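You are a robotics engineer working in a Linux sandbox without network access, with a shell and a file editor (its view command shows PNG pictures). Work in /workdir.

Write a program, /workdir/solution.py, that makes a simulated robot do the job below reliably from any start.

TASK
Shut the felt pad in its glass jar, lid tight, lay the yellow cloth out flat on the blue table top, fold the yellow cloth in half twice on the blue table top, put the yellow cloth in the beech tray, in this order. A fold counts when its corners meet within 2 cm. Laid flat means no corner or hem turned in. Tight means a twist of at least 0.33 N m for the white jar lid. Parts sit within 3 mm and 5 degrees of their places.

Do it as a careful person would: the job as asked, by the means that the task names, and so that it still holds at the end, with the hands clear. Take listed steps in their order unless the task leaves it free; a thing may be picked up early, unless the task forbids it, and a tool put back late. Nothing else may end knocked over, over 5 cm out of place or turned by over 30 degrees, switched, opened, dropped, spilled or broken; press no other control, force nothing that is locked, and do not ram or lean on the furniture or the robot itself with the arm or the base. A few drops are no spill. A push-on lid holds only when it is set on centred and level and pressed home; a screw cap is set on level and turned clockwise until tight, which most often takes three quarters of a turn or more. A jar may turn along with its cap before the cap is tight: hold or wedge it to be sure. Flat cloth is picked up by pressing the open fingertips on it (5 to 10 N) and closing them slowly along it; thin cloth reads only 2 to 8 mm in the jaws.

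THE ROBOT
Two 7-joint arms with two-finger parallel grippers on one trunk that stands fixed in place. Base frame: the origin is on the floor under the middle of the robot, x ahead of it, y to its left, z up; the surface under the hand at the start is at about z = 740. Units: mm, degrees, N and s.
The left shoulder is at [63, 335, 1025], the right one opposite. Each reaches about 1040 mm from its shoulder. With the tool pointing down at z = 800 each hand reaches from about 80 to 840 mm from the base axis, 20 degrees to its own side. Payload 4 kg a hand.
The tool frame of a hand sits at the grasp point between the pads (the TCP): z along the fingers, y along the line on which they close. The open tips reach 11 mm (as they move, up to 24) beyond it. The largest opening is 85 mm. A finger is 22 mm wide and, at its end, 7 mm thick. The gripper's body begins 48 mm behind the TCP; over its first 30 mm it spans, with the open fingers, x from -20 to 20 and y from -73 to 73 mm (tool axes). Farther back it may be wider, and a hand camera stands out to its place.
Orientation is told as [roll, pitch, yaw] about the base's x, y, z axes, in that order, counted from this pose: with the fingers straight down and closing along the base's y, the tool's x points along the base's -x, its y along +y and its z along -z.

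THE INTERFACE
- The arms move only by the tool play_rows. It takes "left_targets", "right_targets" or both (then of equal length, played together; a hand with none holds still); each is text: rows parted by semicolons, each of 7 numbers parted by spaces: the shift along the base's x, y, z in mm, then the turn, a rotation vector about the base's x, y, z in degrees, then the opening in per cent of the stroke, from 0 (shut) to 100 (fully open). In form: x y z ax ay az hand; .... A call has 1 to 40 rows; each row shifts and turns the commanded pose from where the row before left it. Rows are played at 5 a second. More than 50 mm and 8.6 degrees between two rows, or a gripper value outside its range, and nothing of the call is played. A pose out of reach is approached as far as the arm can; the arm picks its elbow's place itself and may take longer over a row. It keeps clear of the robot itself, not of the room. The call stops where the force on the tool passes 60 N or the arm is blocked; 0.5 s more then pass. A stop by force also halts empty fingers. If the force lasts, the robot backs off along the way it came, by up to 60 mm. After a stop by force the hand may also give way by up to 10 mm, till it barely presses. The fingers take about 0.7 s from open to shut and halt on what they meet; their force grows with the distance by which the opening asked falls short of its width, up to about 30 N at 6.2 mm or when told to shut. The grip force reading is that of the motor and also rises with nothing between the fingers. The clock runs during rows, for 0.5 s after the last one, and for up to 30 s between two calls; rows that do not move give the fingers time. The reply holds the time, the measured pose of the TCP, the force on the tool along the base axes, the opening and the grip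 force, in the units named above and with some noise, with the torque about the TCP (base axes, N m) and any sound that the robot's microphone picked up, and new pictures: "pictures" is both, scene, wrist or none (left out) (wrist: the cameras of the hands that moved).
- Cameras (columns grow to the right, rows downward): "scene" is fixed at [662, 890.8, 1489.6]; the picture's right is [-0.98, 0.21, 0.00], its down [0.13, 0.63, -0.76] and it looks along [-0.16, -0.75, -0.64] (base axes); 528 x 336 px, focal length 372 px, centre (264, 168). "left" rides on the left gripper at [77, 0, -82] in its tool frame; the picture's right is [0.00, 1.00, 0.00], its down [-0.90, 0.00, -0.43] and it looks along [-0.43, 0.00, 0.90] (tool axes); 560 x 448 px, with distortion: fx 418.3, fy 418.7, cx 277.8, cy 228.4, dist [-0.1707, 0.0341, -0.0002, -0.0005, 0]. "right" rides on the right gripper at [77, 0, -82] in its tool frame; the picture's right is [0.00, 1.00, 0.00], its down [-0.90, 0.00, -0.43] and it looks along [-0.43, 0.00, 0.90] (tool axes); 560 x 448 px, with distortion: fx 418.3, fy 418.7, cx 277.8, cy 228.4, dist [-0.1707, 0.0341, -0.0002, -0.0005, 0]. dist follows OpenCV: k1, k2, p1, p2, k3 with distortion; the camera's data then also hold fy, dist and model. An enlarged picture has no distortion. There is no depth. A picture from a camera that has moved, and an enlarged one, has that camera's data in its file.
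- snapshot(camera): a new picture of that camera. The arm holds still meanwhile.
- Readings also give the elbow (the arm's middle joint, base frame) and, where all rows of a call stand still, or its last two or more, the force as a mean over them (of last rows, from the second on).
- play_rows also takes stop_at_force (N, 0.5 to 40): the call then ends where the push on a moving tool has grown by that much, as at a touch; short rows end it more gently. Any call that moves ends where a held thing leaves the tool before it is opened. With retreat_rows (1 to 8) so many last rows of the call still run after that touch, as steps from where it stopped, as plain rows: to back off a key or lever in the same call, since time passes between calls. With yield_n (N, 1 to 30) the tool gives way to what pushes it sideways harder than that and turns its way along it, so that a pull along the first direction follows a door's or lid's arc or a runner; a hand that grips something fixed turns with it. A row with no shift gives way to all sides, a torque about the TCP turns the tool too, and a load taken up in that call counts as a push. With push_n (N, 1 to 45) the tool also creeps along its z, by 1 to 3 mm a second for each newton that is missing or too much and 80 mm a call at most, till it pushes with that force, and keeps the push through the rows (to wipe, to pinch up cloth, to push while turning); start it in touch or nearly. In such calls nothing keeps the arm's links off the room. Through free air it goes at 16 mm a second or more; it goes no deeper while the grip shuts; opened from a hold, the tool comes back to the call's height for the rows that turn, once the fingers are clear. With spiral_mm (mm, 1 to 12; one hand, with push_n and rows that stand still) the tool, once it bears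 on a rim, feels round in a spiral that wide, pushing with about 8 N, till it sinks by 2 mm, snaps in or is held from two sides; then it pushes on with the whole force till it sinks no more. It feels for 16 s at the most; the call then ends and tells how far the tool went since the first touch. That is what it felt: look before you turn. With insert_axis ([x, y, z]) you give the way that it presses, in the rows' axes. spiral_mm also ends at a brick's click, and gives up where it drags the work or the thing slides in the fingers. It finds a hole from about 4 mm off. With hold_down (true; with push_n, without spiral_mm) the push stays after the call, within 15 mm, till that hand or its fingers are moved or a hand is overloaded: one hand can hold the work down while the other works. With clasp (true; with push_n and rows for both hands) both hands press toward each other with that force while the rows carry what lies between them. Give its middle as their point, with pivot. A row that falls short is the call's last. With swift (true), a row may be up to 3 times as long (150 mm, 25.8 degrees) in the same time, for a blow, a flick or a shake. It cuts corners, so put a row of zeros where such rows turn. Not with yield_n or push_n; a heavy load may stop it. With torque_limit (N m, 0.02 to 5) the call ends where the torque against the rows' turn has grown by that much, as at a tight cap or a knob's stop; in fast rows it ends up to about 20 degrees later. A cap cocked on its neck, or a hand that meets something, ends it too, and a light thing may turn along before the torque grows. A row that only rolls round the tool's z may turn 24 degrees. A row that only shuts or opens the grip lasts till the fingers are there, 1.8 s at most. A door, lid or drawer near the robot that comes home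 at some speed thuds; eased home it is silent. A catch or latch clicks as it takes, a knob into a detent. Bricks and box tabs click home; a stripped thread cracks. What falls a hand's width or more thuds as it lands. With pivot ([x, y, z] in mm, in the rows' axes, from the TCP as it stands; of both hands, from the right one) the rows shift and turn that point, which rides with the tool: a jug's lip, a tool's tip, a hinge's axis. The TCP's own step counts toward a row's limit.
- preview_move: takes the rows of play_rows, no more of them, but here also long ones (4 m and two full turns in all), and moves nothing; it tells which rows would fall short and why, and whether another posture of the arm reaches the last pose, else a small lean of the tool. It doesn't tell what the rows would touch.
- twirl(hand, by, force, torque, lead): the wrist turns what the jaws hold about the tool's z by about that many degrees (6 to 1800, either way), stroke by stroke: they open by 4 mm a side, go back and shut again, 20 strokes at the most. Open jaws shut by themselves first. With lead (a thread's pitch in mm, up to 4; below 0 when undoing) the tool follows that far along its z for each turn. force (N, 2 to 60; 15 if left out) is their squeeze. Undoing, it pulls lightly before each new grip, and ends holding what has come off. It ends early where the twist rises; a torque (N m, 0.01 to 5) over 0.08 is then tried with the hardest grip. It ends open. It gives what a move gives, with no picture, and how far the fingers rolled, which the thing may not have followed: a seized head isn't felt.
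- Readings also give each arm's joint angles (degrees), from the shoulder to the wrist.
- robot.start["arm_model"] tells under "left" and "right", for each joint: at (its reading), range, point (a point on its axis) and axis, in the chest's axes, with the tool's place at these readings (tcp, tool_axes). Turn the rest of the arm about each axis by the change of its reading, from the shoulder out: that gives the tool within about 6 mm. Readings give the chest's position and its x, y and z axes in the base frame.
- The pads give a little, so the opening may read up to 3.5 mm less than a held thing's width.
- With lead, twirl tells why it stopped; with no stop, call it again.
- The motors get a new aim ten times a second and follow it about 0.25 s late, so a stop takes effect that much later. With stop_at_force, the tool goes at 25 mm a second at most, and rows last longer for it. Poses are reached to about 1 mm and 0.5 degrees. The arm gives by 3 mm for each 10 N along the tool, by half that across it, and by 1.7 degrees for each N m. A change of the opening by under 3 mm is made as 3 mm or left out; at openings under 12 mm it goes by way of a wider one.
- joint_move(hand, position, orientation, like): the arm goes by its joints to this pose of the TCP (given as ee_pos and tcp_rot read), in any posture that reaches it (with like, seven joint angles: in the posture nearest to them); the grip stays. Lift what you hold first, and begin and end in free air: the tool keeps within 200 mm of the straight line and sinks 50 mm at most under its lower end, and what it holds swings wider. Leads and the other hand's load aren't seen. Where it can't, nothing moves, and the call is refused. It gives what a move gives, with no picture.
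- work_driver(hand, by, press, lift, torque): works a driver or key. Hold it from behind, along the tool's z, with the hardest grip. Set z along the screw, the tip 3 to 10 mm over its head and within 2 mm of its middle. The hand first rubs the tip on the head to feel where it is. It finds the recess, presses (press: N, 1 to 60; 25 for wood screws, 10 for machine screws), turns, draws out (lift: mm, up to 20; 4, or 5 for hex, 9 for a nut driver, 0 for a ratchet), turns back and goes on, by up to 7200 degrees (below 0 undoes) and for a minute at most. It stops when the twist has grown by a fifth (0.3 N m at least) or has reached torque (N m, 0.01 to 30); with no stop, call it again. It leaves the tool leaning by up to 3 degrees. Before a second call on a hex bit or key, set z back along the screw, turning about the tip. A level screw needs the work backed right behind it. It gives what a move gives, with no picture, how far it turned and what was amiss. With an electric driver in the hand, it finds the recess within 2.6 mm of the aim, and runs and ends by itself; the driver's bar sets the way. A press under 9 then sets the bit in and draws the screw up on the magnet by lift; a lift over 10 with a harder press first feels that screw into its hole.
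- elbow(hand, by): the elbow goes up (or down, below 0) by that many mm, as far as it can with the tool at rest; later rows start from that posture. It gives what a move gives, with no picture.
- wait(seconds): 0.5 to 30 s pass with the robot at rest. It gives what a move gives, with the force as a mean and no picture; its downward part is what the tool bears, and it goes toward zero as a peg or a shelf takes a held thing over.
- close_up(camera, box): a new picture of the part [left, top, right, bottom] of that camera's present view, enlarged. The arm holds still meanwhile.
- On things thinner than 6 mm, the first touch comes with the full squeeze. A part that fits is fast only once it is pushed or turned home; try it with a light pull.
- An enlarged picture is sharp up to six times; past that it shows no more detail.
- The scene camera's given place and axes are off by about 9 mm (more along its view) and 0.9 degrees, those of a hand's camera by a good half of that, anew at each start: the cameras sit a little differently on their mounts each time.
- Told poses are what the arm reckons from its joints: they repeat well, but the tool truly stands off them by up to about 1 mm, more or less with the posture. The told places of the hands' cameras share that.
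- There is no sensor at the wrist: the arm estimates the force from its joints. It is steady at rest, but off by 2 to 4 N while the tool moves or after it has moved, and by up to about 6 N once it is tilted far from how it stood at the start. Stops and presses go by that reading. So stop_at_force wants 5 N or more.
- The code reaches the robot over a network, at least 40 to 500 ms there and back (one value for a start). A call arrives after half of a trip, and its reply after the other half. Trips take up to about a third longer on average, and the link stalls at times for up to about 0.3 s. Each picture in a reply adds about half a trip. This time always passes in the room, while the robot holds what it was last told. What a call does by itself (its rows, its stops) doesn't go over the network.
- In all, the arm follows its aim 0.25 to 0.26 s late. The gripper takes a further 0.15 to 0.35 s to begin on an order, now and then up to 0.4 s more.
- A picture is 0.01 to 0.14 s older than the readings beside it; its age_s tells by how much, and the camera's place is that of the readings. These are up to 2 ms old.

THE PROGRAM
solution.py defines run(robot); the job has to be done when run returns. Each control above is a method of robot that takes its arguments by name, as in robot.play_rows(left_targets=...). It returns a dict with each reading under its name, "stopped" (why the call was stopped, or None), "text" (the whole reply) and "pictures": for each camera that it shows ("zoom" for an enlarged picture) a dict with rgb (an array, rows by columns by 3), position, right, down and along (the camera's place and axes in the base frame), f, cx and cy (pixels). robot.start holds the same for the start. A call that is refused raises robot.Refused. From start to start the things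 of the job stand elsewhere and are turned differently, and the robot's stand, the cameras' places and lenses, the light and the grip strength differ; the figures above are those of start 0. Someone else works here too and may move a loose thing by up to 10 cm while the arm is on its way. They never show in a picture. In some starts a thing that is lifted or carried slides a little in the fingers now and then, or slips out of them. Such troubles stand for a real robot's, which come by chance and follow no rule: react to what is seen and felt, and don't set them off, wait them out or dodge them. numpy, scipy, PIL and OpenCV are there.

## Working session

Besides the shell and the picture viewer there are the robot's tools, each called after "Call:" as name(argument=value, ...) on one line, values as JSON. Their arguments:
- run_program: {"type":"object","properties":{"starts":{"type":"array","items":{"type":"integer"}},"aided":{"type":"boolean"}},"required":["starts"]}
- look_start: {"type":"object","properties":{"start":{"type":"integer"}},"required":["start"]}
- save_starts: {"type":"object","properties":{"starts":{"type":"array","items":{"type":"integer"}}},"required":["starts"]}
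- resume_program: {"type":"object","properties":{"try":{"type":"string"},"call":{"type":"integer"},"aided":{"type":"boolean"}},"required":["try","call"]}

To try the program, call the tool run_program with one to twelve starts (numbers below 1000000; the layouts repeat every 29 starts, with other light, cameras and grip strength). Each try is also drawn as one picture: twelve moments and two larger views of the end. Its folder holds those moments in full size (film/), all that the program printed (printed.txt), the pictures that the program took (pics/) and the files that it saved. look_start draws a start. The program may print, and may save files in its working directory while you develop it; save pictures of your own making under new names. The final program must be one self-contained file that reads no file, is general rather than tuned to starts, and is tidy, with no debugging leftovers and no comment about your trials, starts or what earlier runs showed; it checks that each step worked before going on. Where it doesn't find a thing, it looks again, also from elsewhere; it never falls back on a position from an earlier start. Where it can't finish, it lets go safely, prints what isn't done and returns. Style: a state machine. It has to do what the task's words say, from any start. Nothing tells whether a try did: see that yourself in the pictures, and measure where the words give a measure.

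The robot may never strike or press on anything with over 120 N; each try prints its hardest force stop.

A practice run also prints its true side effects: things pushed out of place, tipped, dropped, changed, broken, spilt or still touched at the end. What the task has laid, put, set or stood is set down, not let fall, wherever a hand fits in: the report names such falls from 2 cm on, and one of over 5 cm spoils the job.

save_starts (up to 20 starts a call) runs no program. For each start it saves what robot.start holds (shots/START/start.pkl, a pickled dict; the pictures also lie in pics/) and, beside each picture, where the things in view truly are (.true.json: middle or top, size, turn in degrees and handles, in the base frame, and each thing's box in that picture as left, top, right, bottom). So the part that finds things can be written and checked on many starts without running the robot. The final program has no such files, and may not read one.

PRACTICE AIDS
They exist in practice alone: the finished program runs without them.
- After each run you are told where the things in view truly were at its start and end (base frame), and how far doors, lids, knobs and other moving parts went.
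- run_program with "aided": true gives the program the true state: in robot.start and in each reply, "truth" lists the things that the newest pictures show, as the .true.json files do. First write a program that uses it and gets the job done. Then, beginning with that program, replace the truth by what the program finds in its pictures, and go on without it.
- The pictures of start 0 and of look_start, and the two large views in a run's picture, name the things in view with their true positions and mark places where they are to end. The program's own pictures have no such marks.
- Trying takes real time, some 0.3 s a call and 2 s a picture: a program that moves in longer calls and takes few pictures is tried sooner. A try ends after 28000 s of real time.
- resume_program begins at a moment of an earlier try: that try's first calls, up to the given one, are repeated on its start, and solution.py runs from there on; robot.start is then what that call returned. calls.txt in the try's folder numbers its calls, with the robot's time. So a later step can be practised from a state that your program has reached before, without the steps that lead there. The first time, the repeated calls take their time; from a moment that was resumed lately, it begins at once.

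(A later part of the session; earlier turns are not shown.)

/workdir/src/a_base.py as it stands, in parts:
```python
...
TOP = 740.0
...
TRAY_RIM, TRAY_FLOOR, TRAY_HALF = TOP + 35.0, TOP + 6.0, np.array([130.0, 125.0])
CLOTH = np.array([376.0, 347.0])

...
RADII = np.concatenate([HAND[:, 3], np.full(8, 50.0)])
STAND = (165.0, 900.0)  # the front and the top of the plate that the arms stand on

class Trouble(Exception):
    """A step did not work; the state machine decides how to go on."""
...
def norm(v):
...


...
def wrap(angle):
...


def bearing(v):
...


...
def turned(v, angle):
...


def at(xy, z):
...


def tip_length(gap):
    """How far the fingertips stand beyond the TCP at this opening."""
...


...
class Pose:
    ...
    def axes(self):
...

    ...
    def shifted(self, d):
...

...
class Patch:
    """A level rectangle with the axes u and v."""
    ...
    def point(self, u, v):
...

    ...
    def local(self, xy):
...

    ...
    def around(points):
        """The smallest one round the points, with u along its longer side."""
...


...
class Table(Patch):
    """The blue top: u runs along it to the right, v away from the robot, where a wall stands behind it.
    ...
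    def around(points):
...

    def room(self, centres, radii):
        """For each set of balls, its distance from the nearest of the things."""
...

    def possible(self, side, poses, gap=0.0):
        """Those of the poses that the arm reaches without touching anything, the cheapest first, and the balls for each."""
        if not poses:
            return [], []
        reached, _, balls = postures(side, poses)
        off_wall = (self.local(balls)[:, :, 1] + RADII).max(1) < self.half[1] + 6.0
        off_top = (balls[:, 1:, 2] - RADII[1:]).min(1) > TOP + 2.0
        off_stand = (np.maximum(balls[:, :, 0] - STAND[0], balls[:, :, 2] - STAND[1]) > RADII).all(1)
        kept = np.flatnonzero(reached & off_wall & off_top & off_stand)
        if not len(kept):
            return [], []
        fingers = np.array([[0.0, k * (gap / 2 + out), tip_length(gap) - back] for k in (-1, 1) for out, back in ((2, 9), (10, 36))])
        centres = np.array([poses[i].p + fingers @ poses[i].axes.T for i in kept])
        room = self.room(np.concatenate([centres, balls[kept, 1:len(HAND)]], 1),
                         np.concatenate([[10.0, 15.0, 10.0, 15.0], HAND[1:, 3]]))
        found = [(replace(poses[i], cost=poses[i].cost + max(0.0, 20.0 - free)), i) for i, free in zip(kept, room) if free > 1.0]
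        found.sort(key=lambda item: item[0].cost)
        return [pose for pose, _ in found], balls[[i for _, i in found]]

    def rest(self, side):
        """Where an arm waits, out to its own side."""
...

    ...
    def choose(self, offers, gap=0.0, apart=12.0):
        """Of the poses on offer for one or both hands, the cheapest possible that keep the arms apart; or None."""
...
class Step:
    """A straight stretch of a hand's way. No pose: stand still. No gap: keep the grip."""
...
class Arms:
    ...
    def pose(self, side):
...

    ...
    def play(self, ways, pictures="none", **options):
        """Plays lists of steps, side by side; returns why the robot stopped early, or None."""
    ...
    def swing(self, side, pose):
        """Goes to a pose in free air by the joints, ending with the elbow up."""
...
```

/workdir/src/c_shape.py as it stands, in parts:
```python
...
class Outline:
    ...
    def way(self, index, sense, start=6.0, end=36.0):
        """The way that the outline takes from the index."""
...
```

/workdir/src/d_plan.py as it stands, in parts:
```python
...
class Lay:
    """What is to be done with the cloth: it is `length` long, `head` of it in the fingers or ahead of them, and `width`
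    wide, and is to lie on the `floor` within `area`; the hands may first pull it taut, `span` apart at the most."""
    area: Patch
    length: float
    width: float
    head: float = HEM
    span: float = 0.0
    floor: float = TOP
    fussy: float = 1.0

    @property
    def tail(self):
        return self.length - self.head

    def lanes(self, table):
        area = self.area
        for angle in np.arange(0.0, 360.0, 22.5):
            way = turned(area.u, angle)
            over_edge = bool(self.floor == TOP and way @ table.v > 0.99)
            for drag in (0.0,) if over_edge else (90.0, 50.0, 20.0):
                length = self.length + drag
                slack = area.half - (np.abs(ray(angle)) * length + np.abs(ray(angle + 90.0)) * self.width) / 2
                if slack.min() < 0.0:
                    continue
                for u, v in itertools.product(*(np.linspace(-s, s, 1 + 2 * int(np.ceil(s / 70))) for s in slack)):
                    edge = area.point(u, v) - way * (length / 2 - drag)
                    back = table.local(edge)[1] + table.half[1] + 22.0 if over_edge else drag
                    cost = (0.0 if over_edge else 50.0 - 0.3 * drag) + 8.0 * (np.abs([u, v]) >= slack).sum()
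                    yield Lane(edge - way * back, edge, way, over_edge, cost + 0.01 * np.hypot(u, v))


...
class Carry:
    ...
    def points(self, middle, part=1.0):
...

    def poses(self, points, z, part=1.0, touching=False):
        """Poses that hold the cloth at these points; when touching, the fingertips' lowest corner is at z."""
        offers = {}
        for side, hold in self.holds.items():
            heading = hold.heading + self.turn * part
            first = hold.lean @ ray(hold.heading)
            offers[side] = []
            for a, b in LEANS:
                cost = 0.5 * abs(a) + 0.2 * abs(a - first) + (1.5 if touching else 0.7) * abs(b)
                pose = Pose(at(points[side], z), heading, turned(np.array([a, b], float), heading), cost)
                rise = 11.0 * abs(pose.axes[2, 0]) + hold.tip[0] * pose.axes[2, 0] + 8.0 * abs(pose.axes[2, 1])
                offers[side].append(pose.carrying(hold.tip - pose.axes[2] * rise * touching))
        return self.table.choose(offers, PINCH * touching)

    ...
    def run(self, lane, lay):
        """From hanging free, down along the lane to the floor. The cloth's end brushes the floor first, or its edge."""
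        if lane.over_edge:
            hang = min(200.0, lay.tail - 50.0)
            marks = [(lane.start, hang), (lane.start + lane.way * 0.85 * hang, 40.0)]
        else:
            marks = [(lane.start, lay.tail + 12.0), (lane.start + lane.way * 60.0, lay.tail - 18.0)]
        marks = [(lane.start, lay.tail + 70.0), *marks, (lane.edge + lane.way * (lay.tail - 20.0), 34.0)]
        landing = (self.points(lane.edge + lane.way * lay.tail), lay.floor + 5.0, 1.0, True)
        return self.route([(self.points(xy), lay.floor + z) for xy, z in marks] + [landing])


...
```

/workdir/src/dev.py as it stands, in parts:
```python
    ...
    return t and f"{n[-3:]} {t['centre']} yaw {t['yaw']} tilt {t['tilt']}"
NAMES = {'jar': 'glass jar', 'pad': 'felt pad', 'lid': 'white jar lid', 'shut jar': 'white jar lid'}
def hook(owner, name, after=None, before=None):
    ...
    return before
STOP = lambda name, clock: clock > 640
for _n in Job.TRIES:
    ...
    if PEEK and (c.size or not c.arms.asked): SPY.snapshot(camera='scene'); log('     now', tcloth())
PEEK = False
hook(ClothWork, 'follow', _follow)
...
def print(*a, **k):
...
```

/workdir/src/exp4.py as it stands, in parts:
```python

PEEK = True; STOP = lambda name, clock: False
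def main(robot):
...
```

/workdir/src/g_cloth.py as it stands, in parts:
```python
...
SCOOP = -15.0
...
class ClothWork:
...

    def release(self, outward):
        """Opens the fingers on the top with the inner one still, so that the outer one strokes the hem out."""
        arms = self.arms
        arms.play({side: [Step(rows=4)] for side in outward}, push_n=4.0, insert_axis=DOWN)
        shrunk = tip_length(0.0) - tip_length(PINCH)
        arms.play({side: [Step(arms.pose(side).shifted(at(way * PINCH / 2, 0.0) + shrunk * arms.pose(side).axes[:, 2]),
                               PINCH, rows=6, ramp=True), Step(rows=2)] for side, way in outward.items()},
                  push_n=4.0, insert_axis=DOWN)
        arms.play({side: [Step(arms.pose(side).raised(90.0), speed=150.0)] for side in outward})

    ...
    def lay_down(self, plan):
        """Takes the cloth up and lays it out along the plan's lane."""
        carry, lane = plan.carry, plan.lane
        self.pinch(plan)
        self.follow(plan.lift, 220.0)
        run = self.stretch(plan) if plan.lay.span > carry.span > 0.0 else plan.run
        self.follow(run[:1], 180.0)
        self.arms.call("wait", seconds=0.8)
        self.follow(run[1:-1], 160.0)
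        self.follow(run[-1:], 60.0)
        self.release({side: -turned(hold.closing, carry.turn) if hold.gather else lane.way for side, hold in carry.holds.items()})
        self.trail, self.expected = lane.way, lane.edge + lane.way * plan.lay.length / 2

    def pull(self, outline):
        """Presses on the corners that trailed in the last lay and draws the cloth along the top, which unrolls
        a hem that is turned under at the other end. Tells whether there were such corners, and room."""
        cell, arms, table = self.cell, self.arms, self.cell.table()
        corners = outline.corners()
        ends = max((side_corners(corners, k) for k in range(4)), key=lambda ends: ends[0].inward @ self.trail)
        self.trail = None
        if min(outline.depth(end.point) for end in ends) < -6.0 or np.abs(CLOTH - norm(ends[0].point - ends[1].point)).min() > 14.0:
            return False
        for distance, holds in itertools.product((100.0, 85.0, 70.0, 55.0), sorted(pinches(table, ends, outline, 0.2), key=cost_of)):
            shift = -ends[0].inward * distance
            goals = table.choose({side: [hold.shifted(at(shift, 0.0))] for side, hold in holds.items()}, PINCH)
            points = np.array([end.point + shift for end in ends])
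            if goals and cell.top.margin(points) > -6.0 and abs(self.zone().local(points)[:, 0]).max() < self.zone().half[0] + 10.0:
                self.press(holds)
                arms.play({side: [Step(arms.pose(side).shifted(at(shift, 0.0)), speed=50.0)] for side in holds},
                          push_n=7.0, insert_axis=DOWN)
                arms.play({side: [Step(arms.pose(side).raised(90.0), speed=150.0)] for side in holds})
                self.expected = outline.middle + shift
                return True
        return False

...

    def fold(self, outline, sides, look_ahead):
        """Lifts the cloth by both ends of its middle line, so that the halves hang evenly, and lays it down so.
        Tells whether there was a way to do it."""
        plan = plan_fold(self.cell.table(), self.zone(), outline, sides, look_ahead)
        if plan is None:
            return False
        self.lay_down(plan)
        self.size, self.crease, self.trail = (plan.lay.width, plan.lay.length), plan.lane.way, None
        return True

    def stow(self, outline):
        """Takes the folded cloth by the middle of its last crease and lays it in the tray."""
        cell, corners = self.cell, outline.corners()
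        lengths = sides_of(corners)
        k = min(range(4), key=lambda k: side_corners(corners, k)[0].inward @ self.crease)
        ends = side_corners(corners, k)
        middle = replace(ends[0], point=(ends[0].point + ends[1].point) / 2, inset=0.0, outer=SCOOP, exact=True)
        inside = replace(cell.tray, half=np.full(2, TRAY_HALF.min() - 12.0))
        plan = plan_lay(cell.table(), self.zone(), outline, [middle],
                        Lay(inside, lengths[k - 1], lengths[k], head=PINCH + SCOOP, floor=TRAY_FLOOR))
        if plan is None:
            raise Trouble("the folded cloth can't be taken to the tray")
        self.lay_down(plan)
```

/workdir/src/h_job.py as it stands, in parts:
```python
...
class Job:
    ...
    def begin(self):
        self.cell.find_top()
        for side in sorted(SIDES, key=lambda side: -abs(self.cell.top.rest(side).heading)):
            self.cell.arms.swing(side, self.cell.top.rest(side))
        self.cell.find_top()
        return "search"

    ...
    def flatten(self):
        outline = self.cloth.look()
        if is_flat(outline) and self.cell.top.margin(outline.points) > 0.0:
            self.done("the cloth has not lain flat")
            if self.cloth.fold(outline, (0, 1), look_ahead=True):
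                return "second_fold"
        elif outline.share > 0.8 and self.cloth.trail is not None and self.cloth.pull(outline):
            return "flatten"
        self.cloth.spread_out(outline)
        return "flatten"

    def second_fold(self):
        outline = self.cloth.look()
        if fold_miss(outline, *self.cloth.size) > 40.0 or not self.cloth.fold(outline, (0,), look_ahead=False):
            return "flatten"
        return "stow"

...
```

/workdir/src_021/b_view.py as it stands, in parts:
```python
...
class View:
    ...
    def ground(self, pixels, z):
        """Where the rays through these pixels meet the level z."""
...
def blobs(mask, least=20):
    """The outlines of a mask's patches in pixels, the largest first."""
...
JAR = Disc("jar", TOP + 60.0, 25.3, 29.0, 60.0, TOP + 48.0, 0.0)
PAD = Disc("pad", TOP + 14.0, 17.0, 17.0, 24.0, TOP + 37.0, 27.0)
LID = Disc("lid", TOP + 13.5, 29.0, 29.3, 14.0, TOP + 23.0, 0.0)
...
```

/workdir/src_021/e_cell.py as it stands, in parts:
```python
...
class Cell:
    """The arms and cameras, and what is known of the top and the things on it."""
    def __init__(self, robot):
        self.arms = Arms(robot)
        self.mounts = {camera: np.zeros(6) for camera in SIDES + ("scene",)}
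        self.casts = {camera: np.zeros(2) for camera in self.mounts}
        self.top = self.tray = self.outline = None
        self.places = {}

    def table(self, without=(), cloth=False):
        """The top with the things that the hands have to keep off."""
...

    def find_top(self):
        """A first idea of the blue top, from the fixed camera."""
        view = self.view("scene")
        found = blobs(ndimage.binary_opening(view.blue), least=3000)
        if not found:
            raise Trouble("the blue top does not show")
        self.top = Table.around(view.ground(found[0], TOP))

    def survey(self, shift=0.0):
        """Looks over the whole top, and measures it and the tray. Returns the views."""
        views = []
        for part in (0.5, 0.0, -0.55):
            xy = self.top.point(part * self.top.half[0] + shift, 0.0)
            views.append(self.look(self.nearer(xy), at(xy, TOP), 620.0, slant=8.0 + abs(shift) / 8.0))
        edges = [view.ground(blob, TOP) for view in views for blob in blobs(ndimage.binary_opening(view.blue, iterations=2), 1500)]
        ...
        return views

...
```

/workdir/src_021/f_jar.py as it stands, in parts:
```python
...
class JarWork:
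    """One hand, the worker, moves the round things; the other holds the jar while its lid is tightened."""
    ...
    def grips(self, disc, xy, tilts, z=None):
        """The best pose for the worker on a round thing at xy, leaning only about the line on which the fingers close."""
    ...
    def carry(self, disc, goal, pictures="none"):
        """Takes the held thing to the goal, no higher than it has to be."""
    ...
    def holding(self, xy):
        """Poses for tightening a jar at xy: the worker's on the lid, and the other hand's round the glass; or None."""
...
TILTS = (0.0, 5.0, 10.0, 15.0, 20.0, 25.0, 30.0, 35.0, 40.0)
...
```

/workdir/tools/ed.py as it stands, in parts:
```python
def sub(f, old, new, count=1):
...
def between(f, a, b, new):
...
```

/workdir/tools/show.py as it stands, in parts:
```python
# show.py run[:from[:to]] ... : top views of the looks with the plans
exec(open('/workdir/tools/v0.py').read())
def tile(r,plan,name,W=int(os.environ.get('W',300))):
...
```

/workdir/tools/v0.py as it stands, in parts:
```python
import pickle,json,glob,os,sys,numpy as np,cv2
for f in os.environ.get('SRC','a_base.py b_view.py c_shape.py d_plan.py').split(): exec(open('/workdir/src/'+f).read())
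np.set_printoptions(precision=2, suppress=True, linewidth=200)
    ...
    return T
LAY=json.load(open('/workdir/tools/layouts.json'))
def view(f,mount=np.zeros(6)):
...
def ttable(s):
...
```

View /workdir/out/m.png

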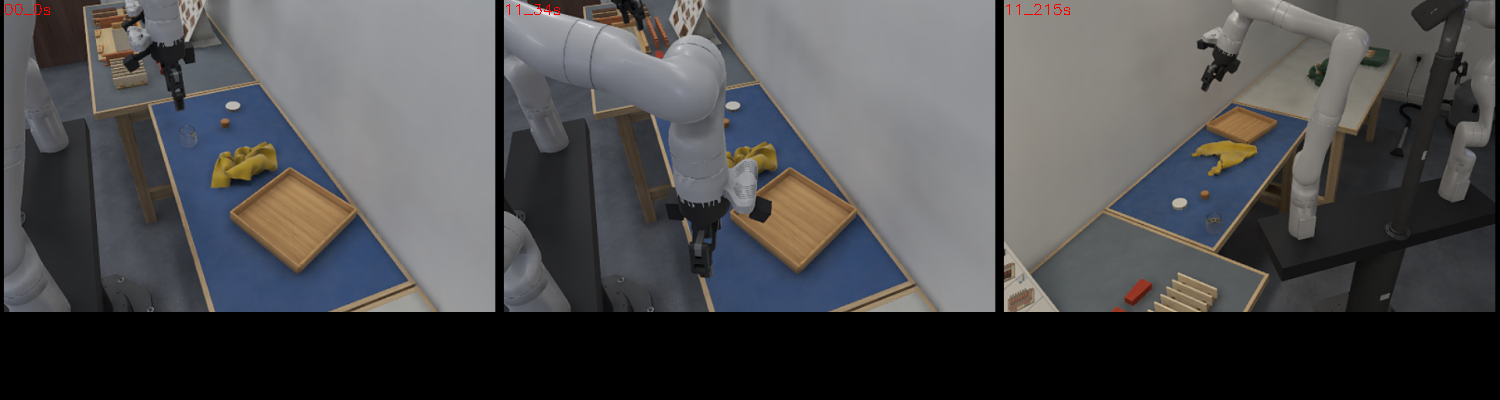

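```bash
cd /workdir && cat > /tmp/e.py <<'EOF'
import sys; sys.path.insert(0,'/workdir/tools')
from ed import *
sub('a_base.py','STAND = (165.0, 900.0)  # the front and the top of the plate that the arms stand on','STAND = np.array([165.0, 470.0, 900.0])  # the front, the ends and the top of the plate that the arms stand on')
sub('a_base.py','off_stand = (np.maximum(balls[:, :, 0] - STAND[0], balls[:, :, 2] - STAND[1]) > RADII).all(1)',
 'off_stand = ((np.dstack([balls[:, :, 0], np.abs(balls[:, :, 1]), balls[:, :, 2]]) - STAND).max(2) > RADII).all(1)')
sub('a_base.py','CLOTH = np','TOP_HALF = np.array([500.0, 232.0])\nCLOTH = np')
between('e_cell.py','    def find_top','    def survey','''    def find_top(self):
        """A first idea of the blue top, from the fixed camera; the arms may hide parts of it, each time others."""
        view = self.view("scene")
        self.blue += [view.ground(blob, TOP) for blob in blobs(ndimage.binary_opening(view.blue), least=600)[:2]]
        if not self.blue:
            raise Trouble("the blue top does not show")
        fits = (Table.around(np.vstack(parts)) for count in (1, 2, 3) for parts in itertools.combinations(self.blue, count))
        self.top = min(fits, key=lambda top: norm(top.half - TOP_HALF))

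''')
sub('e_cell.py','        self.places = {}\n','        self.blue, self.places = [], {}\n')
# tray lanes, opening
sub('d_plan.py','''            for drag in (0.0,) if over_edge else (90.0, 50.0, 20.0):
                length = self.length + drag
''','''            for drag in (0.0,) if over_edge or self.floor > TOP else (90.0, 50.0, 20.0):
                length = self.length + drag
''')
sub('d_plan.py','''                    back = table.local(edge)[1] + table.half[1] + 22.0 if over_edge else drag
''','''                    back = table.local(edge)[1] + table.half[1] + 22.0 if over_edge else drag or 115.0
''')
sub('d_plan.py','''    fussy: float = 1.0

    @property
    def tail''','''    fussy: float = 1.0
    opening: float = PINCH

    @property
    def tail''')
sub('d_plan.py','''    def poses(self, points, z, part=1.0, touching=False):
        """Poses that hold the cloth at these points; when touching, the fingertips' lowest corner is at z."""
        offers = {}
''','''    def poses(self, points, z, part=1.0, opening=0.0):
        """Poses that hold the cloth at these points. With an opening, they are to let go there: the fingertips'
        lowest corner is at z, and either finger has that much room."""
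        offers, touching = {}, opening > 0.0
''')
sub('d_plan.py','self.table.choose(offers, PINCH * touching)','self.table.choose(offers, 2.0 * opening)')
sub('d_plan.py','lay.floor + 5.0, 1.0, True)','lay.floor + 5.0, 1.0, lay.opening)')
sub('d_plan.py','''            marks = [(lane.start, lay.tail + 12.0), (lane.start + lane.way * 60.0, lay.tail - 18.0)]
''','''            marks = [(lane.start, lay.tail + 12.0), (lane.start + lane.way * 60.0, lay.tail - 18.0)]
        if lay.floor > TOP:
            marks.append((lane.edge + lane.way * 30.0, lay.tail - 30.0))
''')
sub('g_cloth.py','''    def release(self, outward):''','''    def release(self, outward, opening=PINCH):''')
sub('g_cloth.py','''tip_length(0.0) - tip_length(PINCH)
        arms.play({side: [Step(arms.pose(side).shifted(at(way * PINCH / 2, 0.0) + shrunk * arms.pose(side).axes[:, 2]),
                               PINCH, rows=6''','''tip_length(0.0) - tip_length(opening)
        arms.play({side: [Step(arms.pose(side).shifted(at(way * opening / 2, 0.0) + shrunk * arms.pose(side).axes[:, 2]),
                               opening, rows=6''')
sub('g_cloth.py','''else lane.way for side, hold in carry.holds.items()})''','''else lane.way for side, hold in carry.holds.items()},
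                     plan.lay.opening)''')
sub('g_cloth.py','head=PINCH + SCOOP, floor=TRAY_FLOOR)','head=PINCH + SCOOP, floor=TRAY_FLOOR, opening=34.0)')
sub('g_cloth.py','''            return False
        self.lay_down(plan)
        self.size''','''            return False
        upper = at(turned(-plan.lane.way, -plan.carry.turn), 0.0)
        plan.carry.holds = {side: hold.shifted(upper * bias) for side, hold in plan.carry.holds.items()}
        self.lay_down(plan)
        self.size''')
sub('g_cloth.py','def fold(self, outline, sides, look_ahead):','def fold(self, outline, sides, look_ahead, bias):')
sub('g_cloth.py','''        Tells whether there was a way to do it."""
        plan = plan_fold''','''        The lower half takes the longer way round the fingers, so it is given `bias` more. Tells whether there was a way."""
        plan = plan_fold''')
sub('h_job.py','look_ahead=True)','look_ahead=True, bias=1.2)')
sub('h_job.py','look_ahead=False)','look_ahead=False, bias=3.0)')
sub('h_job.py','''            self.cell.arms.swing(side, self.cell.top.rest(side))
''','''            self.cell.arms.swing(side, self.cell.top.rest(side))
''')
sub('dev.py','clock > 640','clock > 660')
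sub('dev.py',"PEEK = False","PEEK = True")
EOF
python /tmp/e.py; tools/b.sh dev.py; cat > tools/v9.py <<'EOF'
import os; os.environ['SRC']='a_base.py b_view.py c_shape.py d_plan.py e_cell.py f_jar.py'
exec(open('/workdir/tools/v0.py').read())
class R:
    start={}
for s in range(40):
    st=pickle.load(open(f'/workdir/shots/{s}/start.pkl','rb')); R.start=st; c=Cell(R); c.find_top(); T=ttable(s)
    out=f"{s} top err {T.local(c.top.centre).round()} {wrap(bearing(c.top.u)-bearing(T.u)):.0f} half {c.top.half.round()}"
    if s<29:
        L=LAY[str(s)]; c.top=replace(T,half=TOP_HALF); c.places={d:np.array(L[n]['centre'][:2],float) for d,n in((JAR,'glass jar'),(PAD,'felt pad'),(LID,'white jar lid'))}
        c.tray=Patch(T.point(330,0),T.u,TRAY_HALF); j=JarWork(c)
        out+=f" {j.hand} holding {bool(j.holding(c.places[JAR]))} grips "+str([(lambda p:p and round(norm(p.lean)))(j.grips(d,c.places[d],TILTS)) for d in (JAR,PAD,LID)])
    print(out)
EOF
python tools/v9.py
```

```text
1867 solution.py
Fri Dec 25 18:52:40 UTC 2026
0 top err [-38. -15.] -1 half [474. 225.] left holding True grips [0, 0, 0]
1 top err [-10.  -7.] 0 half [501. 228.] left holding True grips [0, 0, 0]
2 top err [ 1. -9.] -0 half [503. 232.] left holding True grips [0, 0, 0]
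3 top err [ -6. -20.] -1 half [500. 230.] left holding True grips [0, 0, 0]
4 top err [9. 2.] 0 half [506. 234.] right holding False grips [15, 0, 0]
5 top err [-24.  22.] -1 half [510. 232.] left holding False grips [0, 0, 0]
6 top err [13.  5.] 0 half [502. 232.] left holding True grips [0, 0, 0]
7 top err [19. 15.] -1 half [489. 227.] left holding True grips [0, 5, 0]
8 top err [14.  6.] 0 half [488. 228.] left holding True grips [0, 0, 0]
9 top err [19.  4.] 0 half [486. 228.] left holding True grips [0, 0, 0]
10 top err [ 4. 19.] 0 half [506. 235.] left holding False grips [0, 0, 0]
11 top err [ 8. -8.] 1 half [493. 231.] right holding True grips [0, 0, 0]
12 top err [-28.   5.] -1 half [489. 229.] left holding True grips [0, 0, 0]
13 top err [ 5. 10.] -0 half [492. 228.] left holding True grips [0, 0, 0]
14 top err [12.  5.] 1 half [504. 231.] left holding True grips [0, 0, 0]
15 top err [-53. -11.] -1 half [406. 227.] left holding False grips [0, 0, 0]
16 top err [  6. -13.] 1 half [493. 228.] left holding True grips [0, 0, 0]
17 top err [-17.  -4.] -0 half [487. 228.] left holding True grips [0, 0, 0]
18 top err [18. -3.] -0 half [490. 226.] left holding True grips [0, 0, 0]
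19 top err [ -2. -14.] 0 half [491. 228.] left holding True grips [0, 0, 0]
20 top err [-37. -18.] 1 half [523. 239.] left holding True grips [0, 0, 0]
21 top err [15. -7.] 1 half [492. 228.] left holding False grips [0, 0, 0]
22 top err [-7. -6.] 0 half [488. 227.] right holding False grips [10, 0, 0]
23 top err [-29.   1.] -1 half [495. 232.] left holding True grips [0, 0, 0]
24 top err [-10.  13.] -0 half [505. 232.] left holding True grips [0, 0, 0]
25 top err [-0. -7.] -0 half [491. 227.] left holding True grips [0, 10, 0]
26 top err [ 12. -14.] -0 half [508. 232.] left holding True grips [0, 0, 0]
27 top err [-35. -18.] 0 half [517. 234.] left holding True grips [0, 0, 0]
28 top err [10. -0.] -0 half [494. 230.] left holding True grips [0, 0, 0]
29 top err [-1.  5.] 1 half [496. 230.]
30 top err [ 4. 16.] 1 half [503. 231.]
31 top err [-5.  8.] 1 half [496. 231.]
32 top err [24.  9.] -0 half [482. 226.]
33 top err [-4. -4.] 1 half [487. 228.]
34 top err [ 22. -11.] 0 half [486. 227.]
35 top err [-8. -4.] -0 half [496. 225.]
36 top err [26.  1.] 1 half [486. 229.]
37 top err [-47.  12.] 1 half [474. 226.]
38 top err [ 7. 13.] -0 half [499. 228.]
39 top err [-23.   3.] 0 half [510. 236.]
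```

Call:
run_program(starts=[8,15,22,4,10,16,7,13,17,18,20,24], aided=true)

```text
start 8: the program ran to its end; ended at 707 s after 197 calls; force stops 0; side effects: none; picture: runs/025_start8/film.png
truly, at the start (base frame, mm): glass jar middle [503.0, 168.0, 770.0], turned 101.0 degrees; felt pad middle [654.0, 223.0, 752.0], turned 84.0 degrees; white jar lid middle [718.0, 323.0, 747.0], turned -39.0 degrees; yellow cloth middle [637.0, -18.0, 764.0], its own corners [[617.0, -7.0, 741.0], [516.0, -67.0, 741.0], [696.0, -61.0, 747.0], [750.0, 44.0, 741.0]], 23% lying open; blue table top top [650.0, -40.0, 740.0], turned 90.0 degrees; cloth tray top [702.0, -265.0, 746.0], turned -65.0 degrees
truly, at the end (base frame, mm): glass jar middle [453.0, 420.0, 770.0], turned -31.0 degrees; white jar lid middle [453.0, 420.0, 796.0], turned -102.0 degrees; yellow cloth middle [644.0, 134.0, 742.0], its own corners [[775.0, 309.0, 741.0], [833.0, -32.0, 741.0], [466.0, -44.0, 741.0], [467.0, 309.0, 745.0]], 91% lying open; blue table top top [650.0, -40.0, 740.0], turned 90.0 degrees; cloth tray top [702.0, -265.0, 746.0], turned -65.0 degrees; beech tray middle [702.0, -265.0, 757.0], turned -65.0 degrees
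tighten: the jar has been moved

start 15: the program ran to its end; ended at 170 s after 49 calls; force stops 0; side effects: none; picture: runs/025_start15/film.png
truly, at the start (base frame, mm): glass jar middle [159.0, 629.0, 770.0], turned 78.0 degrees; felt pad middle [351.0, 616.0, 752.0], turned -75.0 degrees; white jar lid middle [333.0, 722.0, 747.0], turned -162.0 degrees; yellow cloth middle [565.0, 472.0, 767.0], its own corners [[554.0, 461.0, 741.0], [570.0, 348.0, 741.0], [662.0, 471.0, 741.0], [575.0, 584.0, 743.0]], 19% lying open; cloth tray top [827.0, 309.0, 746.0], turned -56.0 degrees; short maple divider middle [-90.0, 747.0, 769.0], turned -45.0 degrees; red wedge middle [-47.0, 922.0, 752.0], turned -45.0 degrees; short maple divider middle [-111.0, 769.0, 769.0], turned -45.0 degrees; short maple divider middle [-132.0, 790.0, 769.0], turned -45.0 degrees; short maple divider middle [-153.0, 811.0, 769.0], turned -45.0 degrees
truly, at the end (base frame, mm): glass jar middle [215.0, 602.0, 770.0], turned 67.0 degrees; felt pad middle [351.0, 616.0, 752.0], turned -75.0 degrees; white jar lid middle [333.0, 722.0, 747.0], turned -162.0 degrees; yellow cloth middle [565.0, 472.0, 767.0], its own corners [[554.0, 461.0, 741.0], [570.0, 348.0, 741.0], [662.0, 471.0, 741.0], [575.0, 584.0, 743.0]], 19% lying open; blue table top top [594.0, 467.0, 740.0], turned 135.0 degrees; cloth tray top [827.0, 309.0, 746.0], turned -56.0 degrees
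calibrate: a hand fell short of its aim
calibrate: a hand fell short of its aim
calibrate: a hand fell short of its aim
Not done: the pad is not in the jar; the lid is not tight; the cloth has not lain flat; the cloth is not folded twice; the cloth is not in the tray

start 22: the program ran to its end; ended at 679 s after 205 calls; force stops 0; side effects: none; picture: runs/025_start22/film.png
truly, at the start (base frame, mm): glass jar middle [807.0, -257.0, 770.0], turned 23.0 degrees; felt pad middle [638.0, -222.0, 752.0], turned 146.0 degrees; white jar lid middle [573.0, -348.0, 747.0], turned -24.0 degrees; yellow cloth middle [555.0, -550.0, 768.0], its own corners [[563.0, -530.0, 741.0], [435.0, -508.0, 741.0], [547.0, -660.0, 775.0], [704.0, -529.0, 763.0]], 21% lying open; blue table top top [573.0, -559.0, 740.0], turned 45.0 degrees; cloth tray top [400.0, -677.0, 746.0], turned -122.0 degrees; beech tray middle [400.0, -677.0, 757.0], turned -122.0 degrees
truly, at the end (base frame, mm): glass jar middle [769.0, -99.0, 770.0], turned 11.0 degrees; felt pad middle [770.0, -98.0, 758.0], turned 129.0 degrees; white jar lid middle [769.0, -99.0, 796.0], turned 64.0 degrees; yellow cloth middle [685.0, -374.0, 742.0], its own corners [[943.0, -373.0, 741.0], [682.0, -202.0, 742.0], [433.0, -373.0, 741.0], [671.0, -628.0, 741.0]], 95% lying open; blue table top top [573.0, -559.0, 740.0], turned 45.0 degrees
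flatten: a hand fell short of its aim
flatten: a hand fell short of its aim

start 4: the program ran to its end; ended at 671 s after 216 calls; force stops 0; side effects: none; picture: runs/025_start4/film.png
truly, at the start (base frame, mm): glass jar middle [828.0, -214.0, 770.0], turned 134.0 degrees; felt pad middle [524.0, -245.0, 752.0], turned -52.0 degrees; white jar lid middle [583.0, -157.0, 747.0], turned 114.0 degrees; yellow cloth middle [534.0, -504.0, 762.0], its own corners [[517.0, -490.0, 741.0], [434.0, -565.0, 741.0], [632.0, -595.0, 741.0], [637.0, -448.0, 741.0]], 25% lying open; cloth tray top [343.0, -748.0, 746.0], turned -141.0 degrees; beech tray middle [343.0, -748.0, 757.0], turned -141.0 degrees
truly, at the end (base frame, mm): glass jar middle [691.0, -19.0, 770.0], turned 51.0 degrees; felt pad middle [687.0, -23.0, 758.0], turned -137.0 degrees; white jar lid middle [691.0, -19.0, 796.0], turned 110.0 degrees; yellow cloth middle [590.0, -313.0, 743.0], its own corners [[610.0, -104.0, 741.0], [366.0, -308.0, 741.0], [605.0, -569.0, 741.0], [838.0, -307.0, 741.0]], 92% lying open; blue table top top [502.0, -488.0, 740.0], turned 45.0 degrees; cloth tray top [343.0, -748.0, 746.0], turned -141.0 degrees; short maple divider middle [783.0, 196.0, 769.0], turned -135.0 degrees; short maple divider middle [804.0, 217.0, 769.0], turned -135.0 degrees; short maple divider middle [825.0, 238.0, 769.0], turned -135.0 degrees
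flatten: a hand fell short of its aim
flatten: a hand fell short of its aim

start 10: the program ran to its end; ended at 661 s after 190 calls; force stops 0; side effects: none; picture: runs/025_start10/film.png
truly, at the start (base frame, mm): glass jar middle [376.0, 822.0, 770.0], turned 17.0 degrees; felt pad middle [342.0, 448.0, 752.0], turned -150.0 degrees; white jar lid middle [282.0, 733.0, 747.0], turned -102.0 degrees; yellow cloth middle [511.0, 524.0, 763.0], its own corners [[494.0, 505.0, 741.0], [559.0, 387.0, 741.0], [627.0, 573.0, 741.0], [461.0, 667.0, 741.0]], 26% lying open; blue table top top [559.0, 502.0, 740.0], turned 135.0 degrees; cloth tray top [730.0, 332.0, 746.0], turned -76.0 degrees; short maple divider middle [-125.0, 783.0, 769.0], turned -45.0 degrees
truly, at the end (base frame, mm): glass jar middle [104.0, 696.0, 770.0], turned -70.0 degrees; white jar lid middle [104.0, 696.0, 796.0], turned -133.0 degrees; yellow cloth middle [413.0, 654.0, 742.0], its own corners [[668.0, 677.0, 741.0], [414.0, 836.0, 741.0], [173.0, 626.0, 741.0], [414.0, 403.0, 741.0]], 95% lying open; blue table top top [559.0, 502.0, 740.0], turned 135.0 degrees; cloth tray top [730.0, 332.0, 746.0], turned -76.0 degrees; short maple divider middle [-125.0, 783.0, 769.0], turned -45.0 degrees; short maple divider middle [-146.0, 804.0, 769.0], turned -45.0 degrees; short maple divider middle [-168.0, 825.0, 769.0], turned -45.0 degrees; red wedge middle [-82.0, 957.0, 752.0], turned -45.0 degrees

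start 16: the program ran to its end; ended at 161 s after 42 calls; force stops 0; side effects: none; picture: runs/025_start16/film.png
truly, at the start (base frame, mm): glass jar middle [309.0, 563.0, 770.0], turned 163.0 degrees; felt pad middle [183.0, 637.0, 752.0], turned 20.0 degrees; white jar lid middle [256.0, 692.0, 747.0], turned -5.0 degrees; yellow cloth middle [614.0, 486.0, 763.0], its own corners [[593.0, 488.0, 741.0], [616.0, 358.0, 741.0], [712.0, 531.0, 741.0], [643.0, 615.0, 768.0]], 23% lying open; blue table top top [594.0, 467.0, 740.0], turned 135.0 degrees; cloth tray top [759.0, 275.0, 746.0], turned -55.0 degrees
truly, at the end (base frame, mm): glass jar middle [309.0, 563.0, 770.0], turned 163.0 degrees; felt pad middle [183.0, 637.0, 752.0], turned 20.0 degrees; white jar lid middle [256.0, 692.0, 747.0], turned -5.0 degrees; yellow cloth middle [614.0, 486.0, 763.0], its own corners [[593.0, 488.0, 741.0], [616.0, 358.0, 741.0], [712.0, 531.0, 741.0], [643.0, 615.0, 768.0]], 23% lying open; cloth tray top [759.0, 275.0, 746.0], turned -55.0 degrees
calibrate: a hand fell short of its aim
calibrate: a hand fell short of its aim
calibrate: a hand fell short of its aim
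Not done: the pad is not in the jar; the lid is not tight; the cloth has not lain flat; the cloth is not folded twice; the cloth is not in the tray

start 7: the program ran to its end; ended at 331 s after 89 calls; force stops 0; side effects: none; picture: runs/025_start7/film.png
truly, at the start (base frame, mm): glass jar middle [381.0, 299.0, 770.0], turned 128.0 degrees; felt pad middle [298.0, 364.0, 752.0], turned 154.0 degrees; white jar lid middle [493.0, 299.0, 747.0], turned -155.0 degrees; yellow cloth middle [469.0, 27.0, 766.0], its own corners [[457.0, 13.0, 741.0], [423.0, -101.0, 741.0], [555.0, -61.0, 741.0], [531.0, 160.0, 741.0]], 27% lying open; blue table top top [500.0, -40.0, 740.0], turned 90.0 degrees; cloth tray top [421.0, -255.0, 746.0], turned -93.0 degrees; beech tray middle [421.0, -255.0, 757.0], turned -93.0 degrees
truly, at the end (base frame, mm): glass jar middle [382.0, 300.0, 770.0], turned 35.0 degrees; white jar lid middle [382.0, 300.0, 796.0], turned -136.0 degrees; yellow cloth middle [469.0, 27.0, 766.0], its own corners [[457.0, 13.0, 741.0], [423.0, -101.0, 741.0], [555.0, -61.0, 741.0], [531.0, 160.0, 741.0]], 27% lying open; blue table top top [500.0, -40.0, 740.0], turned 90.0 degrees; cloth tray top [421.0, -255.0, 746.0], turned -93.0 degrees; beech tray middle [421.0, -255.0, 757.0], turned -93.0 degrees
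tighten: joint_move was refused: it found no way there; nothing moved
tighten: joint_move was refused: it found no way there; nothing moved
tighten: joint_move was refused: it found no way there; nothing moved
tighten: joint_move was refused: it found no way there; nothing moved
tighten: joint_move was refused: it found no way there; nothing moved
Not done: the lid is not tight; the cloth has not lain flat; the cloth is not folded twice; the cloth is not in the tray

start 13: the program ran to its end; ended at 698 s after 223 calls; force stops 0; side effects: none; picture: runs/025_start13/film.png
truly, at the start (base frame, mm): glass jar middle [635.0, 163.0, 770.0], turned 128.0 degrees; felt pad middle [466.0, 315.0, 752.0], turned 66.0 degrees; white jar lid middle [666.0, 364.0, 747.0], turned -101.0 degrees; yellow cloth middle [668.0, -53.0, 764.0], its own corners [[652.0, -51.0, 741.0], [589.0, -158.0, 741.0], [769.0, -97.0, 741.0], [744.0, 54.0, 741.0]], 22% lying open; cloth tray top [691.0, -307.0, 746.0], turned -100.0 degrees; short maple divider middle [365.0, 592.0, 769.0], turned -90.0 degrees
truly, at the end (base frame, mm): glass jar middle [457.0, 372.0, 770.0], turned 53.0 degrees; white jar lid middle [457.0, 372.0, 796.0], turned -105.0 degrees; yellow cloth middle [597.0, 77.0, 742.0], its own corners [[427.0, -112.0, 741.0], [767.0, -88.0, 741.0], [710.0, 263.0, 741.0], [426.0, 258.0, 741.0]], 91% lying open; blue table top top [650.0, -90.0, 740.0], turned 90.0 degrees; cloth tray top [691.0, -307.0, 746.0], turned -100.0 degrees; beech tray middle [691.0, -307.0, 757.0], turned -100.0 degrees
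tighten: the jar has been moved

start 17: the program ran to its end; ended at 670 s after 215 calls; force stops 0; side effects: none; picture: runs/025_start17/film.png
truly, at the start (base frame, mm): glass jar middle [546.0, 285.0, 770.0], turned 61.0 degrees; felt pad middle [584.0, 205.0, 752.0], turned -140.0 degrees; white jar lid middle [523.0, 412.0, 747.0], turned 25.0 degrees; yellow cloth middle [585.0, 68.0, 762.0], its own corners [[578.0, 81.0, 741.0], [504.0, 5.0, 741.0], [662.0, 23.0, 741.0], [656.0, 194.0, 741.0]], 22% lying open; blue table top top [650.0, 10.0, 740.0], turned 90.0 degrees; cloth tray top [622.0, -207.0, 746.0], turned -78.0 degrees; beech tray middle [622.0, -207.0, 757.0], turned -78.0 degrees
truly, at the end (base frame, mm): glass jar middle [444.0, 474.0, 770.0], turned -29.0 degrees; white jar lid middle [444.0, 474.0, 796.0], turned -20.0 degrees; yellow cloth middle [622.0, 179.0, 742.0], its own corners [[799.0, 7.0, 751.0], [796.0, 348.0, 754.0], [429.0, 351.0, 741.0], [490.0, 24.0, 741.0]], 93% lying open; blue table top top [650.0, 10.0, 740.0], turned 90.0 degrees; cloth tray top [622.0, -207.0, 746.0], turned -78.0 degrees; beech tray middle [622.0, -207.0, 757.0], turned -78.0 degrees; short maple divider middle [365.0, 692.0, 769.0], turned -90.0 degrees; short maple divider middle [365.0, 722.0, 769.0], turned -90.0 degrees

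start 18: the program ran to its end; ended at 647 s after 208 calls; force stops 0; side effects: none; picture: runs/025_start18/film.png
truly, at the start (base frame, mm): glass jar middle [627.0, 198.0, 770.0], turned 30.0 degrees; felt pad middle [692.0, 379.0, 752.0], turned -119.0 degrees; white jar lid middle [562.0, 338.0, 747.0], turned 50.0 degrees; yellow cloth middle [664.0, -6.0, 765.0], its own corners [[647.0, 24.0, 741.0], [545.0, -84.0, 741.0], [741.0, -75.0, 741.0], [822.0, 83.0, 741.0]], 28% lying open; blue table top top [700.0, -40.0, 740.0], turned 90.0 degrees; cloth tray top [672.0, -291.0, 746.0], turned -56.0 degrees; beech tray middle [672.0, -291.0, 757.0], turned -56.0 degrees
truly, at the end (base frame, mm): glass jar middle [501.0, 427.0, 770.0], turned -91.0 degrees; white jar lid middle [501.0, 427.0, 796.0], turned 5.0 degrees; yellow cloth middle [650.0, -299.0, 750.0], its own corners [[624.0, -419.0, 751.0], [620.0, -419.0, 750.0], [621.0, -417.0, 748.0], [620.0, -413.0, 747.0]], 27% lying open; blue table top top [700.0, -40.0, 740.0], turned 90.0 degrees; cloth tray top [672.0, -291.0, 746.0], turned -56.0 degrees; short maple divider middle [415.0, 642.0, 769.0], turned -90.0 degrees; short maple divider middle [415.0, 672.0, 769.0], turned -90.0 degrees; short maple divider middle [415.0, 702.0, 769.0], turned -90.0 degrees; short maple divider middle [415.0, 732.0, 769.0], turned -90.0 degrees; slotted holder middle [415.0, 732.0, 750.0], turned -90.0 degrees; short maple divider middle [415.0, 762.0, 769.0], turned -90.0 degrees; short maple divider middle [415.0, 792.0, 769.0], turned -90.0 degrees; red wedge middle [569.0, 735.0, 752.0], turned -90.0 degrees; short maple divider middle [415.0, 822.0, 769.0], turned -90.0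 degrees
The job is done.

start 20: the program ran to its end; ended at 700 s after 234 calls; force stops 0; side effects: none; picture: runs/025_start20/film.png
truly, at the start (base frame, mm): glass jar middle [584.0, 212.0, 770.0], turned 70.0 degrees; felt pad middle [395.0, 94.0, 752.0], turned -66.0 degrees; white jar lid middle [436.0, 321.0, 747.0], turned 2.0 degrees; yellow cloth middle [572.0, 6.0, 762.0], its own corners [[545.0, 24.0, 741.0], [480.0, -81.0, 741.0], [653.0, -26.0, 742.0], [663.0, 129.0, 767.0]], 22% lying open; blue table top top [500.0, -40.0, 740.0], turned 90.0 degrees; cloth tray top [566.0, -330.0, 746.0], turned -93.0 degrees; beech tray middle [566.0, -330.0, 757.0], turned -93.0 degrees
truly, at the end (base frame, mm): glass jar middle [666.0, 417.0, 770.0], turned 47.0 degrees; white jar lid middle [666.0, 417.0, 796.0], turned 42.0 degrees; yellow cloth middle [486.0, 83.0, 743.0], its own corners [[318.0, -68.0, 745.0], [649.0, -81.0, 741.0], [607.0, 266.0, 741.0], [313.0, 265.0, 741.0]], 85% lying open; blue table top top [500.0, -40.0, 740.0], turned 90.0 degrees; cloth tray top [566.0, -330.0, 746.0], turned -93.0 degrees; beech tray middle [566.0, -330.0, 757.0], turned -93.0 degrees
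pad: stopped in row 7 (left hand): the held thing left the tool; the commanded pose is now the measured one

start 24: the program ran to its end; ended at 550 s after 184 calls; force stops 0; side effects: none; picture: runs/025_start24/film.png
truly, at the start (base frame, mm): glass jar middle [384.0, 474.0, 770.0], turned -122.0 degrees; felt pad middle [416.0, 554.0, 752.0], turned -98.0 degrees; white jar lid middle [304.0, 693.0, 747.0], turned 102.0 degrees; yellow cloth middle [653.0, 476.0, 762.0], its own corners [[621.0, 467.0, 741.0], [610.0, 339.0, 741.0], [703.0, 477.0, 742.0], [698.0, 608.0, 741.0]], 27% lying open; cloth tray top [775.0, 290.0, 746.0], turned -56.0 degrees
truly, at the end (base frame, mm): glass jar middle [163.0, 624.0, 770.0], turned -173.0 degrees; white jar lid middle [163.0, 624.0, 796.0], turned 109.0 degrees; yellow cloth middle [782.0, 290.0, 753.0], its own corners [[797.0, 189.0, 747.0], [755.0, 181.0, 751.0], [775.0, 171.0, 748.0], [767.0, 168.0, 747.0]], 24% lying open; blue table top top [629.0, 431.0, 740.0], turned 135.0 degrees; cloth tray top [775.0, 290.0, 746.0], turned -56.0 degrees
stow: a hand fell short of its aim
The job is done.
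```

```bash
cd /workdir; python tools/sum.py 025
```

```text
025 4 <search 17> <pad 85> <lid 115> <tighte 165> <park 221> <flatte 240> 0.24 [114S t-55 w-180] 0.28 [240 t-9 w-180] 0.35 [129 t36 w0] 0.37 [258 t81 w-180] 0.77 [266 t-91 w-180] !flatten: a hand fell short of its aim! !flatten: a hand fell short of its aim! 0.77 [278 t-92 w-180] 0.72 [289 t10 w0] 0.90 nopull [233S t2 w0] 0.87 nopull [311 t-0 w-180]
025 7 <search 16> <pad 73> <lid 131> <tighte 204> !tighten: joint_move was refused: it found no way there; noth! <search 214> <tighte 231> !tighten: joint_move was refused: it found no way there; noth! <search 239> <tighte 255> !tighten: joint_move was refused: it found no way there; noth! <search 263> <tighte 279> !tighten: joint_move was refused: it found no way there; noth! <search 287> <tighte 302> !tighten: joint_move was refused: it found no way there; noth! <search 310> !Not done: the lid is not tight; the cloth has not lain flat;!
025 8 <search 17> <pad 73> <lid 107> <tighte 179> !tighten: the jar has been moved! <search 212> <tighte 227> <park 329> <flatte 350> 0.21 [145S t-111 w90] 0.37 [291 t-24 w-90] 0.42 [310 t52 w90] 0.52 [307 t55 w-90] 0.90 nopull [330 t-4 w90] 0.93 nopull [319 t84 w90] 0.94 nopull [329 t89 w90]
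025 10 <search 14> <pad 88> <lid 118> <tighte 175> <park 242> <flatte 263> 0.26 [203S t-59 w-180] 0.47 [176 t36 w0] 0.59 [313 t-86 w-180] 0.50 [285 t16 w0] 0.96 nopull [331 t-85 w-180] 0.89 PULL 1.00 [349 t3 w0] 0.94 nopull [315 t2 w-180]
025 13 <search 16> <pad 70> <lid 104> <tighte 158> !tighten: the jar has been moved! <search 189> <tighte 205> <park 258> <flatte 278> 0.21 [155S t55 w90] 0.47 [210 t93 w90] 0.45 [157 t131 w90] 0.74 [313 t85 w90] 0.94 nopull [317 t90 w90] 0.99 nopull [354 t2 w-90] 0.93 nopull [344 t-0 w90] 0.96 nopull [343 t0 w-90] 0.94 nopull [351 t1 w90]
025 15 <search 13> !calibrate: a hand fell short of its aim! <search 73> !calibrate: a hand fell short of its aim! <search 111> !calibrate: a hand fell short of its aim! <search 150> !Not done: the pad is not in the jar; the lid is not tight; t!
025 16 <search 16> !calibrate: a hand fell short of its aim! <search 65> !calibrate: a hand fell short of its aim! <search 102> !calibrate: a hand fell short of its aim! <search 141> !Not done: the pad is not in the jar; the lid is not tight; t!
025 17 <search 16> <pad 69> <lid 101> <tighte 150> <park 212> <flatte 231> 0.21 [129S t-16 w-90] 0.38 [248 t54 w90] 0.50 [298 t-22 w-180] 0.89 nopull [328 t83 w90] 0.82 nopull [316 t5 w-90] 0.85 nopull [325 t89 w90] 0.94 nopull [324 t-0 w-90] 0.94 nopull [318 t-0 w90] 0.91 PULL 0.97 [336 t-1 w-90]
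025 18 <search 16> <pad 67> <lid 95> <tighte 165> <park 252> <flatte 271> 0.28 [214S t65 w-90] LOST 0.34 [307 t112 w90] 0.46 [280 t-56 w-90] 0.56 [313 t10 w-180] 0.97 PULL 1.02F [FOLD 354 t1 w90] <second 545> 0.51(est 1 true 1,4) [FOLD 155 t91 w90] <stow 593> 0.26(est 7 true max 13) [0 t32 w124] 0.27(est 15 true max 7) !The job is done.!
025 20 <search 16> <pad 70> LOST !pad: stopped in row 7 (left hand): the held thing left the t! <search 97> <pad 113> <lid 136> <tighte 185> <park 246> <flatte 264> 0.23 [131S t62 w90] 0.51 [189 t8 w-180] 0.82 nopull [321 t5 w-90] 0.92 nopull [352 t-0 w90] 0.94 nopull [352 t-5 w90] 0.90 nopull [348 t6 w-90] 0.95 nopull [356 t-0 w90] 0.97 nopull [322 t89 w90] 0.94 nopull [332 t7 w90] 0.92 nopull [343 t-94 w90]
025 22 <search 17> <pad 87> <lid 117> <tighte 163> <park 242> <flatte 261> 0.21 [167S t-33 w-180] 0.36 [267 t35 w0] 0.71 [188 t-18 w-180] LOST 0.33 [168S t-60 w0] 0.51 [281 t-40 w-180] 0.98 nopull [305 t-4 w-180] 0.99 nopull [314 t0 w-180] 0.96 nopull [317 t-8 w-180] !flatten: a hand fell short of its aim! 0.96 [323 t-9 w-180] !flatten: a hand fell short of its aim!
025 24 <search 15> <pad 66> <lid 97> <tighte 165> <park 222> <flatte 241> 0.26 [182S t-14 w-180] 0.51 [334 t10 w0] 0.93 nopull [325 t-91 w-180] 0.97 PULL 1.01F [FOLD 334 t91 w90] <second 455> 0.51(est 6 true 2,9) [FOLD 166 t-2 w-180] <stow 500> !stow: a hand fell short of its aim! 0.26(est 5 true max 16) [0 t-11 w169] 0.24(est 22 true max 43) !The job is done.!
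```

```bash
cd /workdir && C=6 W=260 python tools/show.py 025_start8:4 025_start10:4 025_start13:4 025_start17:3 025_start20:2 025_start22:5:8
```

```text
(no output)
```

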